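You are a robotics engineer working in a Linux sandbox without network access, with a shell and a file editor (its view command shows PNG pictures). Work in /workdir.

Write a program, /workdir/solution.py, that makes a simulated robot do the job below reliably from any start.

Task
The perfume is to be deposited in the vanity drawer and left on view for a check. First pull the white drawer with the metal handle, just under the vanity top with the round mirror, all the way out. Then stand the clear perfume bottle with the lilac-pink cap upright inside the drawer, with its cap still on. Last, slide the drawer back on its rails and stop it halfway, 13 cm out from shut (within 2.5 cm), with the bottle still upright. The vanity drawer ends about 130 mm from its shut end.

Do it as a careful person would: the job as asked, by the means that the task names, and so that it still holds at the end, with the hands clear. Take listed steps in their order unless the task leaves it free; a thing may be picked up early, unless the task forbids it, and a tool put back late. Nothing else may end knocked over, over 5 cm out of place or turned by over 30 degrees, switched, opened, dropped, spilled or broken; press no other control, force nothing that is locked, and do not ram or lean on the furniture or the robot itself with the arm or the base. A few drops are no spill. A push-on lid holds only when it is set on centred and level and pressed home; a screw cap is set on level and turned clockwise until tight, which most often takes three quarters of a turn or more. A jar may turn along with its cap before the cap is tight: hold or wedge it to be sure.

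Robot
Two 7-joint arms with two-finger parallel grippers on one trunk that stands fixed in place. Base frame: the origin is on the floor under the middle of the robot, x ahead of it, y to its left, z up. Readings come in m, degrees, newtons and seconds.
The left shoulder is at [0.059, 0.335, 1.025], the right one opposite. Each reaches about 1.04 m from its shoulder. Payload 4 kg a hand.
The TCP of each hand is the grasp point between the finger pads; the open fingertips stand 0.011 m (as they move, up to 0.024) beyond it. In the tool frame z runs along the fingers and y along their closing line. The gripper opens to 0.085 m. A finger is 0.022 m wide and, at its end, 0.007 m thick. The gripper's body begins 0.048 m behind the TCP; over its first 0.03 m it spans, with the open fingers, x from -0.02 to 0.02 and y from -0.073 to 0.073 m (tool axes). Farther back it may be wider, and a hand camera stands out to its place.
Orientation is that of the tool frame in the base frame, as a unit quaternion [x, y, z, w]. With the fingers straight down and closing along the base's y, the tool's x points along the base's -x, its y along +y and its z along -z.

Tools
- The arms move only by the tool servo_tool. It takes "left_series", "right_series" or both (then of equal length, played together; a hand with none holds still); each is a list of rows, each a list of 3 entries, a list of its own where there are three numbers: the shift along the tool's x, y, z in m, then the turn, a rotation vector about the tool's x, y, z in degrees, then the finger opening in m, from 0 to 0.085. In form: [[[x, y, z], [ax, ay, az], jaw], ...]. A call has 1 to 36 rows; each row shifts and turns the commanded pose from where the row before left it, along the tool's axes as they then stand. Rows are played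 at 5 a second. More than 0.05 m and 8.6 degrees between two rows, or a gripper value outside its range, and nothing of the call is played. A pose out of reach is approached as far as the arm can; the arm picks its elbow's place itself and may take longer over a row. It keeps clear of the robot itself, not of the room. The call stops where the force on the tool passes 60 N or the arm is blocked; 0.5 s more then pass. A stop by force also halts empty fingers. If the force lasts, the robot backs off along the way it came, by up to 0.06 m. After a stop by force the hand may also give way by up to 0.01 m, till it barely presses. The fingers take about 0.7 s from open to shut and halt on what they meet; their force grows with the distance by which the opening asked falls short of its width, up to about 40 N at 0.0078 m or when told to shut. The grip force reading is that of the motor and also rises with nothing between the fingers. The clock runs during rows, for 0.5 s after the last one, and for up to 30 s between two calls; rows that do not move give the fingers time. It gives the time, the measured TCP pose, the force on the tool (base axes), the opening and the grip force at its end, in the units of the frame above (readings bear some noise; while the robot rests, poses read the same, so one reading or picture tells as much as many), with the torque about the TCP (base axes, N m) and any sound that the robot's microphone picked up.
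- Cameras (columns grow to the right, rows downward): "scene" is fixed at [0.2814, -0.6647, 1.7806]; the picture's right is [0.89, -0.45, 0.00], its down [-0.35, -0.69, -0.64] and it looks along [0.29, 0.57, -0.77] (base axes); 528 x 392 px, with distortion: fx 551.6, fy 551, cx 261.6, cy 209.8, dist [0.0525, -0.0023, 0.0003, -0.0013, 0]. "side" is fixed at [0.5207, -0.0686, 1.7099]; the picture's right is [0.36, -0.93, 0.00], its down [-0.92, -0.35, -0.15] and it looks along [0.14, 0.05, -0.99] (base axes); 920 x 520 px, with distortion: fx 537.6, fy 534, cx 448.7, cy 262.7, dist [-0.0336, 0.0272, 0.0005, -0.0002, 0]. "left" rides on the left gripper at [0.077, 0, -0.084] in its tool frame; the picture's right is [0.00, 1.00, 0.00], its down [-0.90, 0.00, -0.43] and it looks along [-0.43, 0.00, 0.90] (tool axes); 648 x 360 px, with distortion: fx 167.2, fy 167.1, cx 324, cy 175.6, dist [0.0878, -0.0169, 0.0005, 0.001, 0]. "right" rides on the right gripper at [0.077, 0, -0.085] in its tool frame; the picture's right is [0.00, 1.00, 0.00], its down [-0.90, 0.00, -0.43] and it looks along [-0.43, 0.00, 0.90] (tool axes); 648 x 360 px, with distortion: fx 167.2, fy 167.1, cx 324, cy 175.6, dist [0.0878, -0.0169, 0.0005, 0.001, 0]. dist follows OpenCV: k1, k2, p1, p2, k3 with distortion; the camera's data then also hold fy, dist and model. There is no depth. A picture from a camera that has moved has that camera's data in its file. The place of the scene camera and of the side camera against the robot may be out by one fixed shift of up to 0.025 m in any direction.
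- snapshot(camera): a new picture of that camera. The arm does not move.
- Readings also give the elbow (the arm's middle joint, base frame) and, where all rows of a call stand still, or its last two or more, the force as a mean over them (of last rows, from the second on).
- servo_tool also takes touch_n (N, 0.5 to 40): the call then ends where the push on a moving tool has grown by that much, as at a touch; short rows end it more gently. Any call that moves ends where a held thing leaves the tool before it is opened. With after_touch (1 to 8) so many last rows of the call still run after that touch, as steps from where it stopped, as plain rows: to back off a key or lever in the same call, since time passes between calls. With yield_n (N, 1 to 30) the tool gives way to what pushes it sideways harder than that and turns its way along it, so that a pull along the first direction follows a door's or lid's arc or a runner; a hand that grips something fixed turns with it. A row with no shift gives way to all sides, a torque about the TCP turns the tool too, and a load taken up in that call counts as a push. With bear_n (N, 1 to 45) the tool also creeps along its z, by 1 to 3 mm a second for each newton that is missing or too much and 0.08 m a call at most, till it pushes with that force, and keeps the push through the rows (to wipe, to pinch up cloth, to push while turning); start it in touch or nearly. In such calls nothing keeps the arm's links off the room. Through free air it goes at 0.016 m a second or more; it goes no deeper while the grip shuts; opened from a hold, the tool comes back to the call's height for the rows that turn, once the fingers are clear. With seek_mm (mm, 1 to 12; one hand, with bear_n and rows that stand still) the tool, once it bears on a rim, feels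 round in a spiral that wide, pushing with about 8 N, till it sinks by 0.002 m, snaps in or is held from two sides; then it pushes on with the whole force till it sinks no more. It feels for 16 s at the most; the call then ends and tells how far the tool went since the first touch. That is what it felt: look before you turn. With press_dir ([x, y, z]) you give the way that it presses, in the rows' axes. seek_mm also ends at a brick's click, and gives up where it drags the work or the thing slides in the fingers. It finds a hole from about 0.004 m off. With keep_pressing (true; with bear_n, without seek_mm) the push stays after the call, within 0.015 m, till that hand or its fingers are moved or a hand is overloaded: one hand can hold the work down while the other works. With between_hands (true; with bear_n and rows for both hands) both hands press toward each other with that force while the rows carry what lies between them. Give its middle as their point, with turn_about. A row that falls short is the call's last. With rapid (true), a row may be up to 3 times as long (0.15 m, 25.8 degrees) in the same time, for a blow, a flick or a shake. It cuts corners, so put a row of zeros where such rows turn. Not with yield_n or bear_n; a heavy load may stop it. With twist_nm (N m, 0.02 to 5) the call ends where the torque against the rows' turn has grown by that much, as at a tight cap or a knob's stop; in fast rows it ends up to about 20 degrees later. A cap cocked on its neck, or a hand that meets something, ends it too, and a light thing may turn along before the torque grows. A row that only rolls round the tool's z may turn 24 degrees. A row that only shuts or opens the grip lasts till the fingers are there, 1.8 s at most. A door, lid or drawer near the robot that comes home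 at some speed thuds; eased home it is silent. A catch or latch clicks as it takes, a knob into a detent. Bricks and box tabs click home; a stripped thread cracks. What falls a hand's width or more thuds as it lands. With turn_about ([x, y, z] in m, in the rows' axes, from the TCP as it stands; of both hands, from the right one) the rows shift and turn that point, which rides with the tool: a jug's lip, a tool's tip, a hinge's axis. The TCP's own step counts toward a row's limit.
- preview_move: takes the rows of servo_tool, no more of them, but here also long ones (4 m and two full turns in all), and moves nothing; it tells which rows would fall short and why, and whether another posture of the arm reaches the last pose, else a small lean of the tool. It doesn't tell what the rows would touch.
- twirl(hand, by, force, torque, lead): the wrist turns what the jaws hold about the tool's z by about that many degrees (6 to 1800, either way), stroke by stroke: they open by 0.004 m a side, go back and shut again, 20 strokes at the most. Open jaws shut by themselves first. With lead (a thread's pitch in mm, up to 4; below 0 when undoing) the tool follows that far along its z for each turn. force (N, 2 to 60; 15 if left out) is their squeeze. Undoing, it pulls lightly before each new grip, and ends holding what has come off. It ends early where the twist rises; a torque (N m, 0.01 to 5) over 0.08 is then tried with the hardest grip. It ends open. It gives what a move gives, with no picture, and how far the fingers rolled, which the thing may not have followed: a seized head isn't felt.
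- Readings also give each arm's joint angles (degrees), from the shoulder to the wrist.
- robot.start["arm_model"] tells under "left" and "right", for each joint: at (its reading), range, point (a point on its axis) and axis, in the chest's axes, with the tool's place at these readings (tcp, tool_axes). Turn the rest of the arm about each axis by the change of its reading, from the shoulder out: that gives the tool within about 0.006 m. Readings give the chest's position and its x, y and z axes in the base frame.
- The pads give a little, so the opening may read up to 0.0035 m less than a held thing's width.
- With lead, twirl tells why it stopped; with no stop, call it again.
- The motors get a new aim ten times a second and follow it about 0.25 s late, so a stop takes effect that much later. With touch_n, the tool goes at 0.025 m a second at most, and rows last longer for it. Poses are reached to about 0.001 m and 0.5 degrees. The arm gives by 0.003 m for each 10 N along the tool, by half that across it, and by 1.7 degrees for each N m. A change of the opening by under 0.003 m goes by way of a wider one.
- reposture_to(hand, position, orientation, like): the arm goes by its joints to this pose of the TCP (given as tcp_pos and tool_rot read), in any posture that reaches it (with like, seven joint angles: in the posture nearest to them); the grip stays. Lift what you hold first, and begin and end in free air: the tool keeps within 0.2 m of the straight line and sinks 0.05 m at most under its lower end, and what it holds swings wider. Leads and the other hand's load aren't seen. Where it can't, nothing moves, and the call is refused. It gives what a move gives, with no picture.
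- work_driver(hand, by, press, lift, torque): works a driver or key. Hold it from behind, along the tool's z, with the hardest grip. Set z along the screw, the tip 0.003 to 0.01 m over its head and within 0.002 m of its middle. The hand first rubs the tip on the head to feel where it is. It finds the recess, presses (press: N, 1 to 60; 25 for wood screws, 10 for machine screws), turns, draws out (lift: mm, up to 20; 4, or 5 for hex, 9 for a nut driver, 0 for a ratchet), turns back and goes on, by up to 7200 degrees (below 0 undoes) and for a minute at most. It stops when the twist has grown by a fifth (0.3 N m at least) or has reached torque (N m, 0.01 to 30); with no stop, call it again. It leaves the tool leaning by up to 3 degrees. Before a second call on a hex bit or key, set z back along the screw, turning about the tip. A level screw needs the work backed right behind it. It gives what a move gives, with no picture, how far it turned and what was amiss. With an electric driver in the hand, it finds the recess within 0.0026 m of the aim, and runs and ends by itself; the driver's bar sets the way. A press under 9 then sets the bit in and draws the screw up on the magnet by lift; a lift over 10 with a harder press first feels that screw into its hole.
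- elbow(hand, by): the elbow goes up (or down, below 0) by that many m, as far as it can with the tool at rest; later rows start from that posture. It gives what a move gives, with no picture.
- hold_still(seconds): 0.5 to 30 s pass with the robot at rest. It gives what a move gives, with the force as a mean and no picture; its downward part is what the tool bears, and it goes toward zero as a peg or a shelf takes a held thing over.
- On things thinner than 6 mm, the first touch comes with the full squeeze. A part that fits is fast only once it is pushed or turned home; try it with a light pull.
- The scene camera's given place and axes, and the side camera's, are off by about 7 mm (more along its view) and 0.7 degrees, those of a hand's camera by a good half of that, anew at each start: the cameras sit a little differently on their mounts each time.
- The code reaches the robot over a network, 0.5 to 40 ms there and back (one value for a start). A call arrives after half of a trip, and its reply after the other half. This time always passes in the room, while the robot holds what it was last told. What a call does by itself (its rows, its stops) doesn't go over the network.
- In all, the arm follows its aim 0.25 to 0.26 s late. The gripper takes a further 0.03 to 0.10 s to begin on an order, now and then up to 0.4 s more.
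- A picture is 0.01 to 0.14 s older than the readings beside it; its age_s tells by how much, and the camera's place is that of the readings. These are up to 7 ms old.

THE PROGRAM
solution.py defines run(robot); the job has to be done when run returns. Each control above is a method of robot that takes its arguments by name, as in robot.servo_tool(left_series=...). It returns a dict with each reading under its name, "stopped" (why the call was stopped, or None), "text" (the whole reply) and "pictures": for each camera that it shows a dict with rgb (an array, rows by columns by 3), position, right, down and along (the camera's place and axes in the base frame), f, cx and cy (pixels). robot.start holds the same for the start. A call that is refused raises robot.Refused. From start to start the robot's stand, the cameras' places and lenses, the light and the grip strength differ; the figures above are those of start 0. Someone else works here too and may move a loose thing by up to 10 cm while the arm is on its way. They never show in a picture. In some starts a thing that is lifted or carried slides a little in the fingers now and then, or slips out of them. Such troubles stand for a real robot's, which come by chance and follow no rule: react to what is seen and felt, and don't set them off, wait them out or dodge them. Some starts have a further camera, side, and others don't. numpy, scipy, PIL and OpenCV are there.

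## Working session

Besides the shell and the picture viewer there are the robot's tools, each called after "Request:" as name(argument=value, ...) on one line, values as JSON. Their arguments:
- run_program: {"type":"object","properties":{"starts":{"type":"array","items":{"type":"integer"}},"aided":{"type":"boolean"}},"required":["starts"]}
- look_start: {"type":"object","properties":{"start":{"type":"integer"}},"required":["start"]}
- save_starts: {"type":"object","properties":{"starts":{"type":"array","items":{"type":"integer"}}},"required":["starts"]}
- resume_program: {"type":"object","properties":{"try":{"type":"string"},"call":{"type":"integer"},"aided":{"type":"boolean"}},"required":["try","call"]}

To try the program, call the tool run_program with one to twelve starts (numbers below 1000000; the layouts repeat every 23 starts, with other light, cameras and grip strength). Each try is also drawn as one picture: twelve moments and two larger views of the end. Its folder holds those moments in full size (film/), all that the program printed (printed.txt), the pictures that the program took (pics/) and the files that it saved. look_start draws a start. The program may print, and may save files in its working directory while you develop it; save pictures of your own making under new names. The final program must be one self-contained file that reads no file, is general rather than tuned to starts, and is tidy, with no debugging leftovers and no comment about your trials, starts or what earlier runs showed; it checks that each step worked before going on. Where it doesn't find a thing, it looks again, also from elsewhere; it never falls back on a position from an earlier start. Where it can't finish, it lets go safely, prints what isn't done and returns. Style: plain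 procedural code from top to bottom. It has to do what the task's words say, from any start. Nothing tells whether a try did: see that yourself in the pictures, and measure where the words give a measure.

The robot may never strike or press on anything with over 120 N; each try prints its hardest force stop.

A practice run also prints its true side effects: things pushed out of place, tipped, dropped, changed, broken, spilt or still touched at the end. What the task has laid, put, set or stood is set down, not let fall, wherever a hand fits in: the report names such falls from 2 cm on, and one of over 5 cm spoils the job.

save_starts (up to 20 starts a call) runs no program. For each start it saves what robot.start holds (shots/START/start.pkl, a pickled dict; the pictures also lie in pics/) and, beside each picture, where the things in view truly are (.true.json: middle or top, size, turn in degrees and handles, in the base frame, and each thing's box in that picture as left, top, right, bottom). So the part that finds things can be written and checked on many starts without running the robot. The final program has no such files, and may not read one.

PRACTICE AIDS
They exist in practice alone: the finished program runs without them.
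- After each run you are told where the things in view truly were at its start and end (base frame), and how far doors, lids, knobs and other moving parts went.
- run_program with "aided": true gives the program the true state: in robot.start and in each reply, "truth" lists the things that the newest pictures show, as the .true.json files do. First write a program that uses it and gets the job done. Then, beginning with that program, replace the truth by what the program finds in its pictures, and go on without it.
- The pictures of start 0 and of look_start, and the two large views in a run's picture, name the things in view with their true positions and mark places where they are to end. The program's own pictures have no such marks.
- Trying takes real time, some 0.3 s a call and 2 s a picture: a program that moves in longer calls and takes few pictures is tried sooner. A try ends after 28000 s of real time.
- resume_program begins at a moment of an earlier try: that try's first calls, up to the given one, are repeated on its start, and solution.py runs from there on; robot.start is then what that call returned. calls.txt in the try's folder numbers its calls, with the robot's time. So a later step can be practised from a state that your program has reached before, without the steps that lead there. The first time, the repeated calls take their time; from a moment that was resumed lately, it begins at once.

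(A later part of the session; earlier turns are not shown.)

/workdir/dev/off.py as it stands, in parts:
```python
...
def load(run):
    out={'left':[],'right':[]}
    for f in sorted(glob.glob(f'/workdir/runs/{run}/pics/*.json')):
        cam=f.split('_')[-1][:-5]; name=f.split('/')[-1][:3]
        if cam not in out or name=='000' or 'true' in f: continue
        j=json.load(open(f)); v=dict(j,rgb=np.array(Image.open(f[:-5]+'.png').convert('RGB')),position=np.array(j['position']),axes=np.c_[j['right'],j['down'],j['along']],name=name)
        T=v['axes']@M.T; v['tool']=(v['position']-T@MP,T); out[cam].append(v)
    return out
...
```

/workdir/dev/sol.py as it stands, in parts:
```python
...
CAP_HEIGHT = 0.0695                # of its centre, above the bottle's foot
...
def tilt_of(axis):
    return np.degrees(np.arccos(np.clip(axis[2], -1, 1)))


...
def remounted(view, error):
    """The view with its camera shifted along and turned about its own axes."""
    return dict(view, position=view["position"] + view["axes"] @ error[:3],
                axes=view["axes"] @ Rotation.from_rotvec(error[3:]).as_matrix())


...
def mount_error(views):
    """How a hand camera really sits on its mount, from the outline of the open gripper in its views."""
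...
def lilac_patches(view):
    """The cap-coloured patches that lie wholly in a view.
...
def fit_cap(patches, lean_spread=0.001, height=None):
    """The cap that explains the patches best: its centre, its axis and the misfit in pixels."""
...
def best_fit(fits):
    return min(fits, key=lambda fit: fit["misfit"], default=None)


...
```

```bash
cd /workdir/dev; cat > q3.py <<'E'
from off import *
rows=[]
for run in ('018_start405','018_start407','018_start411'):
    V=load(run); L=V['left']; e=mount_error(L[:3]); L=[remounted(v,e) for v in L]
    print(run); ims=[]
    for v in L[5:]:
        place,axes=v['tool']
        fits=[fit_cap([p],lean_spread=0.3) for p in lilac_patches(v)]
        cap=best_fit(f for f in fits if f['misfit']<3 and np.linalg.norm(f['centre']-place)<0.06)
        if place[2]>0.87: continue
        if cap:
            foot=cap['centre']-CAP_HEIGHT*cap['axis']
            print('  ',v['name'],'tcp',place.round(3),'foot z',foot[2].round(3),'depth',round(place[2]-foot[2],3),'tilt',round(tilt_of(cap['axis'])))
        else: print('  ',v['name'],'tcp',place.round(3),'no cap near')
        im=v['rgb'][120:330,254:394,::-1].astype(float); im=np.clip(im*230/np.percentile(im,98),0,255).astype('u1').copy()
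        cv2.putText(im,run[-3:]+' '+v['name'],(3,14),0,0.45,(0,0,255),1); ims.append(im)
    ims=(ims+[np.zeros_like(ims[0])]*14)[:14]; rows.append(np.hstack(ims))
cv2.imwrite('m3.png',np.vstack(rows))
E
python q3.py
```

```text
018_start405
   037 tcp [0.82  0.201 0.792] foot z 0.753 depth 0.039 tilt 1
   041 tcp [0.823 0.203 0.822] foot z 0.756 depth 0.065 tilt 2
   043 tcp [0.823 0.203 0.825] foot z 0.757 depth 0.068 tilt 3
   046 tcp [0.824 0.202 0.822] foot z 0.755 depth 0.067 tilt 1
   060 tcp [0.826 0.201 0.792] foot z 0.753 depth 0.039 tilt 1
   064 tcp [0.826 0.202 0.822] foot z 0.785 depth 0.037 tilt 1
   067 tcp [0.759 0.152 0.822] foot z 0.751 depth 0.071 tilt 9
   069 tcp [0.767 0.143 0.831] foot z 0.76 depth 0.071 tilt 1
   071 tcp [0.767 0.143 0.821] foot z 0.75 depth 0.071 tilt 1
   084 tcp [0.761 0.15  0.792] foot z 0.753 depth 0.039 tilt 1
   088 tcp [0.76  0.151 0.823] foot z 0.786 depth 0.037 tilt 1
   090 tcp [0.761 0.154 0.82 ] foot z 0.783 depth 0.037 tilt 0
   093 tcp [0.61  0.004 0.822] foot z 0.782 depth 0.039 tilt 1
   095 tcp [0.611 0.002 0.704] foot z 0.665 depth 0.039 tilt 1
   098 tcp [0.612 0.003 0.621] foot z 0.581 depth 0.04 tilt 1
018_start407
   037 tcp [0.823 0.2   0.796] foot z 0.753 depth 0.043 tilt 3
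   041 tcp [0.825 0.202 0.825] foot z 0.768 depth 0.056 tilt 4
   043 tcp [0.824 0.202 0.825] foot z 0.769 depth 0.056 tilt 3
   046 tcp [0.824 0.202 0.812] foot z 0.758 depth 0.053 tilt 2
   060 tcp [0.825 0.204 0.794] foot z 0.753 depth 0.04 tilt 3
   064 tcp [0.824 0.2   0.824] foot z 0.787 depth 0.038 tilt 1
   067 tcp [0.762 0.154 0.826] foot z 0.787 depth 0.039 tilt 2
   069 tcp [0.614 0.003 0.826] foot z 0.788 depth 0.037 tilt 2
   071 tcp [0.611 0.004 0.705] foot z 0.668 depth 0.038 tilt 1
   074 tcp [0.612 0.003 0.619] foot z 0.583 depth 0.037 tilt 0
018_start411
   037 tcp [0.826 0.201 0.793] foot z 0.753 depth 0.04 tilt 3
   041 tcp [0.823 0.201 0.825] foot z 0.754 depth 0.071 tilt 7
   043 tcp [0.824 0.202 0.833] foot z 0.761 depth 0.072 tilt 8
   046 tcp [0.824 0.201 0.824] foot z 0.751 depth 0.072 tilt 7
   060 tcp [0.824 0.199 0.793] foot z 0.754 depth 0.039 tilt 3
   064 tcp [0.824 0.201 0.825] foot z 0.787 depth 0.038 tilt 0
   067 tcp [0.76  0.15  0.824] foot z 0.785 depth 0.039 tilt 2
   069 tcp [0.613 0.003 0.825] foot z 0.786 depth 0.038 tilt 1
   071 tcp [0.613 0.001 0.708] foot z 0.67 depth 0.038 tilt 1
   074 tcp [0.613 0.001 0.62 ] foot z 0.581 depth 0.039 tilt 1
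```

View /workdir/dev/m3.png

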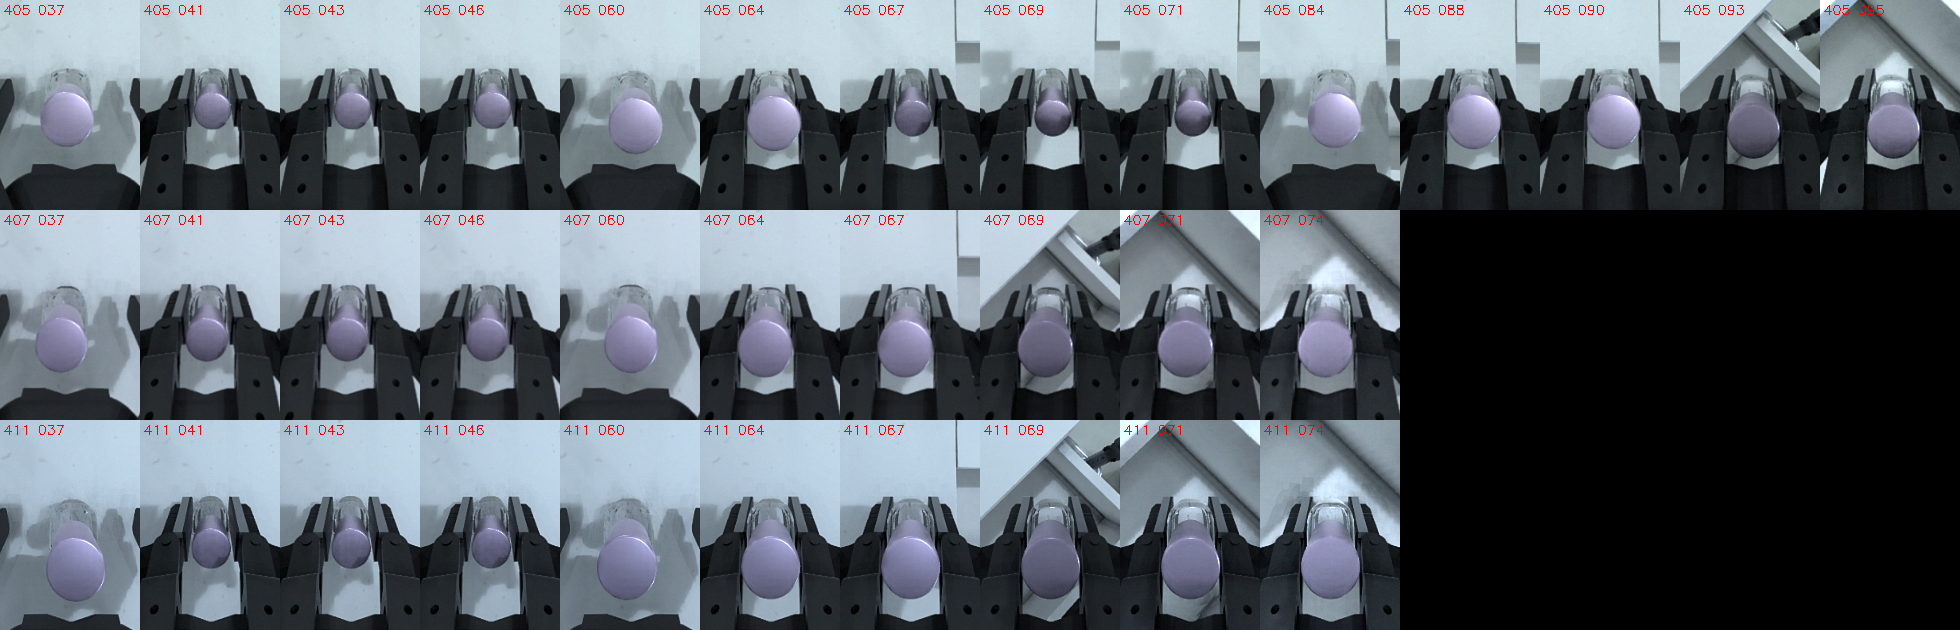

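```bash
cd /workdir; cmp solution.py runs/018_start411/solution.py && echo same as tested; wc -l solution.py; awk 'length>120' solution.py | wc -l; grep -nE "open\(|pickle|json|truth|sleep|print\(|#" solution.py; python - <<'E'
import ast,re
s=open('/workdir/solution.py').read()
t=ast.parse(s)
names=[n.name for n in t.body if isinstance(n,(ast.FunctionDef,ast.ClassDef))]+[x.id for n in t.body if isinstance(n,ast.Assign) for x in n.targets if isinstance(x,ast.Name)]
print('unused:',[n for n in names if len(re.findall(r'\b'+n+r'\b',s))<2])
E
```

```text
same as tested
696 solution.py
0
17:# The bottle.
21:CAP_HEIGHT = 0.0695                # of its centre, above the bottle's foot
22:CAP_TINT = np.array([0.10, 0.15])  # log of red and of blue over green, against white
27:# The vanity and its drawer.
33:# The robot.
45:# Outline of one open finger and half of the palm: an edge's ends in tool axes, and points to take on it.
62:# ---------------------------------------------------------------- geometry
115:# ---------------------------------------------------------------- hand cameras
196:# ---------------------------------------------------------------- seeing the cap
275:# ---------------------------------------------------------------- seeing the furniture
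333:# ---------------------------------------------------------------- moving and looking
415:# ---------------------------------------------------------------- the drawer
474:# ---------------------------------------------------------------- the bottle
619:    # The hand goes down midway between the drawer's side wall and the table that overhangs the drawer.
648:# ---------------------------------------------------------------- the job
671:        print(f"The hands could not be cleared: {trouble}.")
693:        print(f"Done: the perfume stands in the drawer, which is {1000 * out:.0f} mm out.")
696:        print(f"Stopped because {trouble}. Not done: {'; '.join(to_do)}.")
unused: ['run']
```

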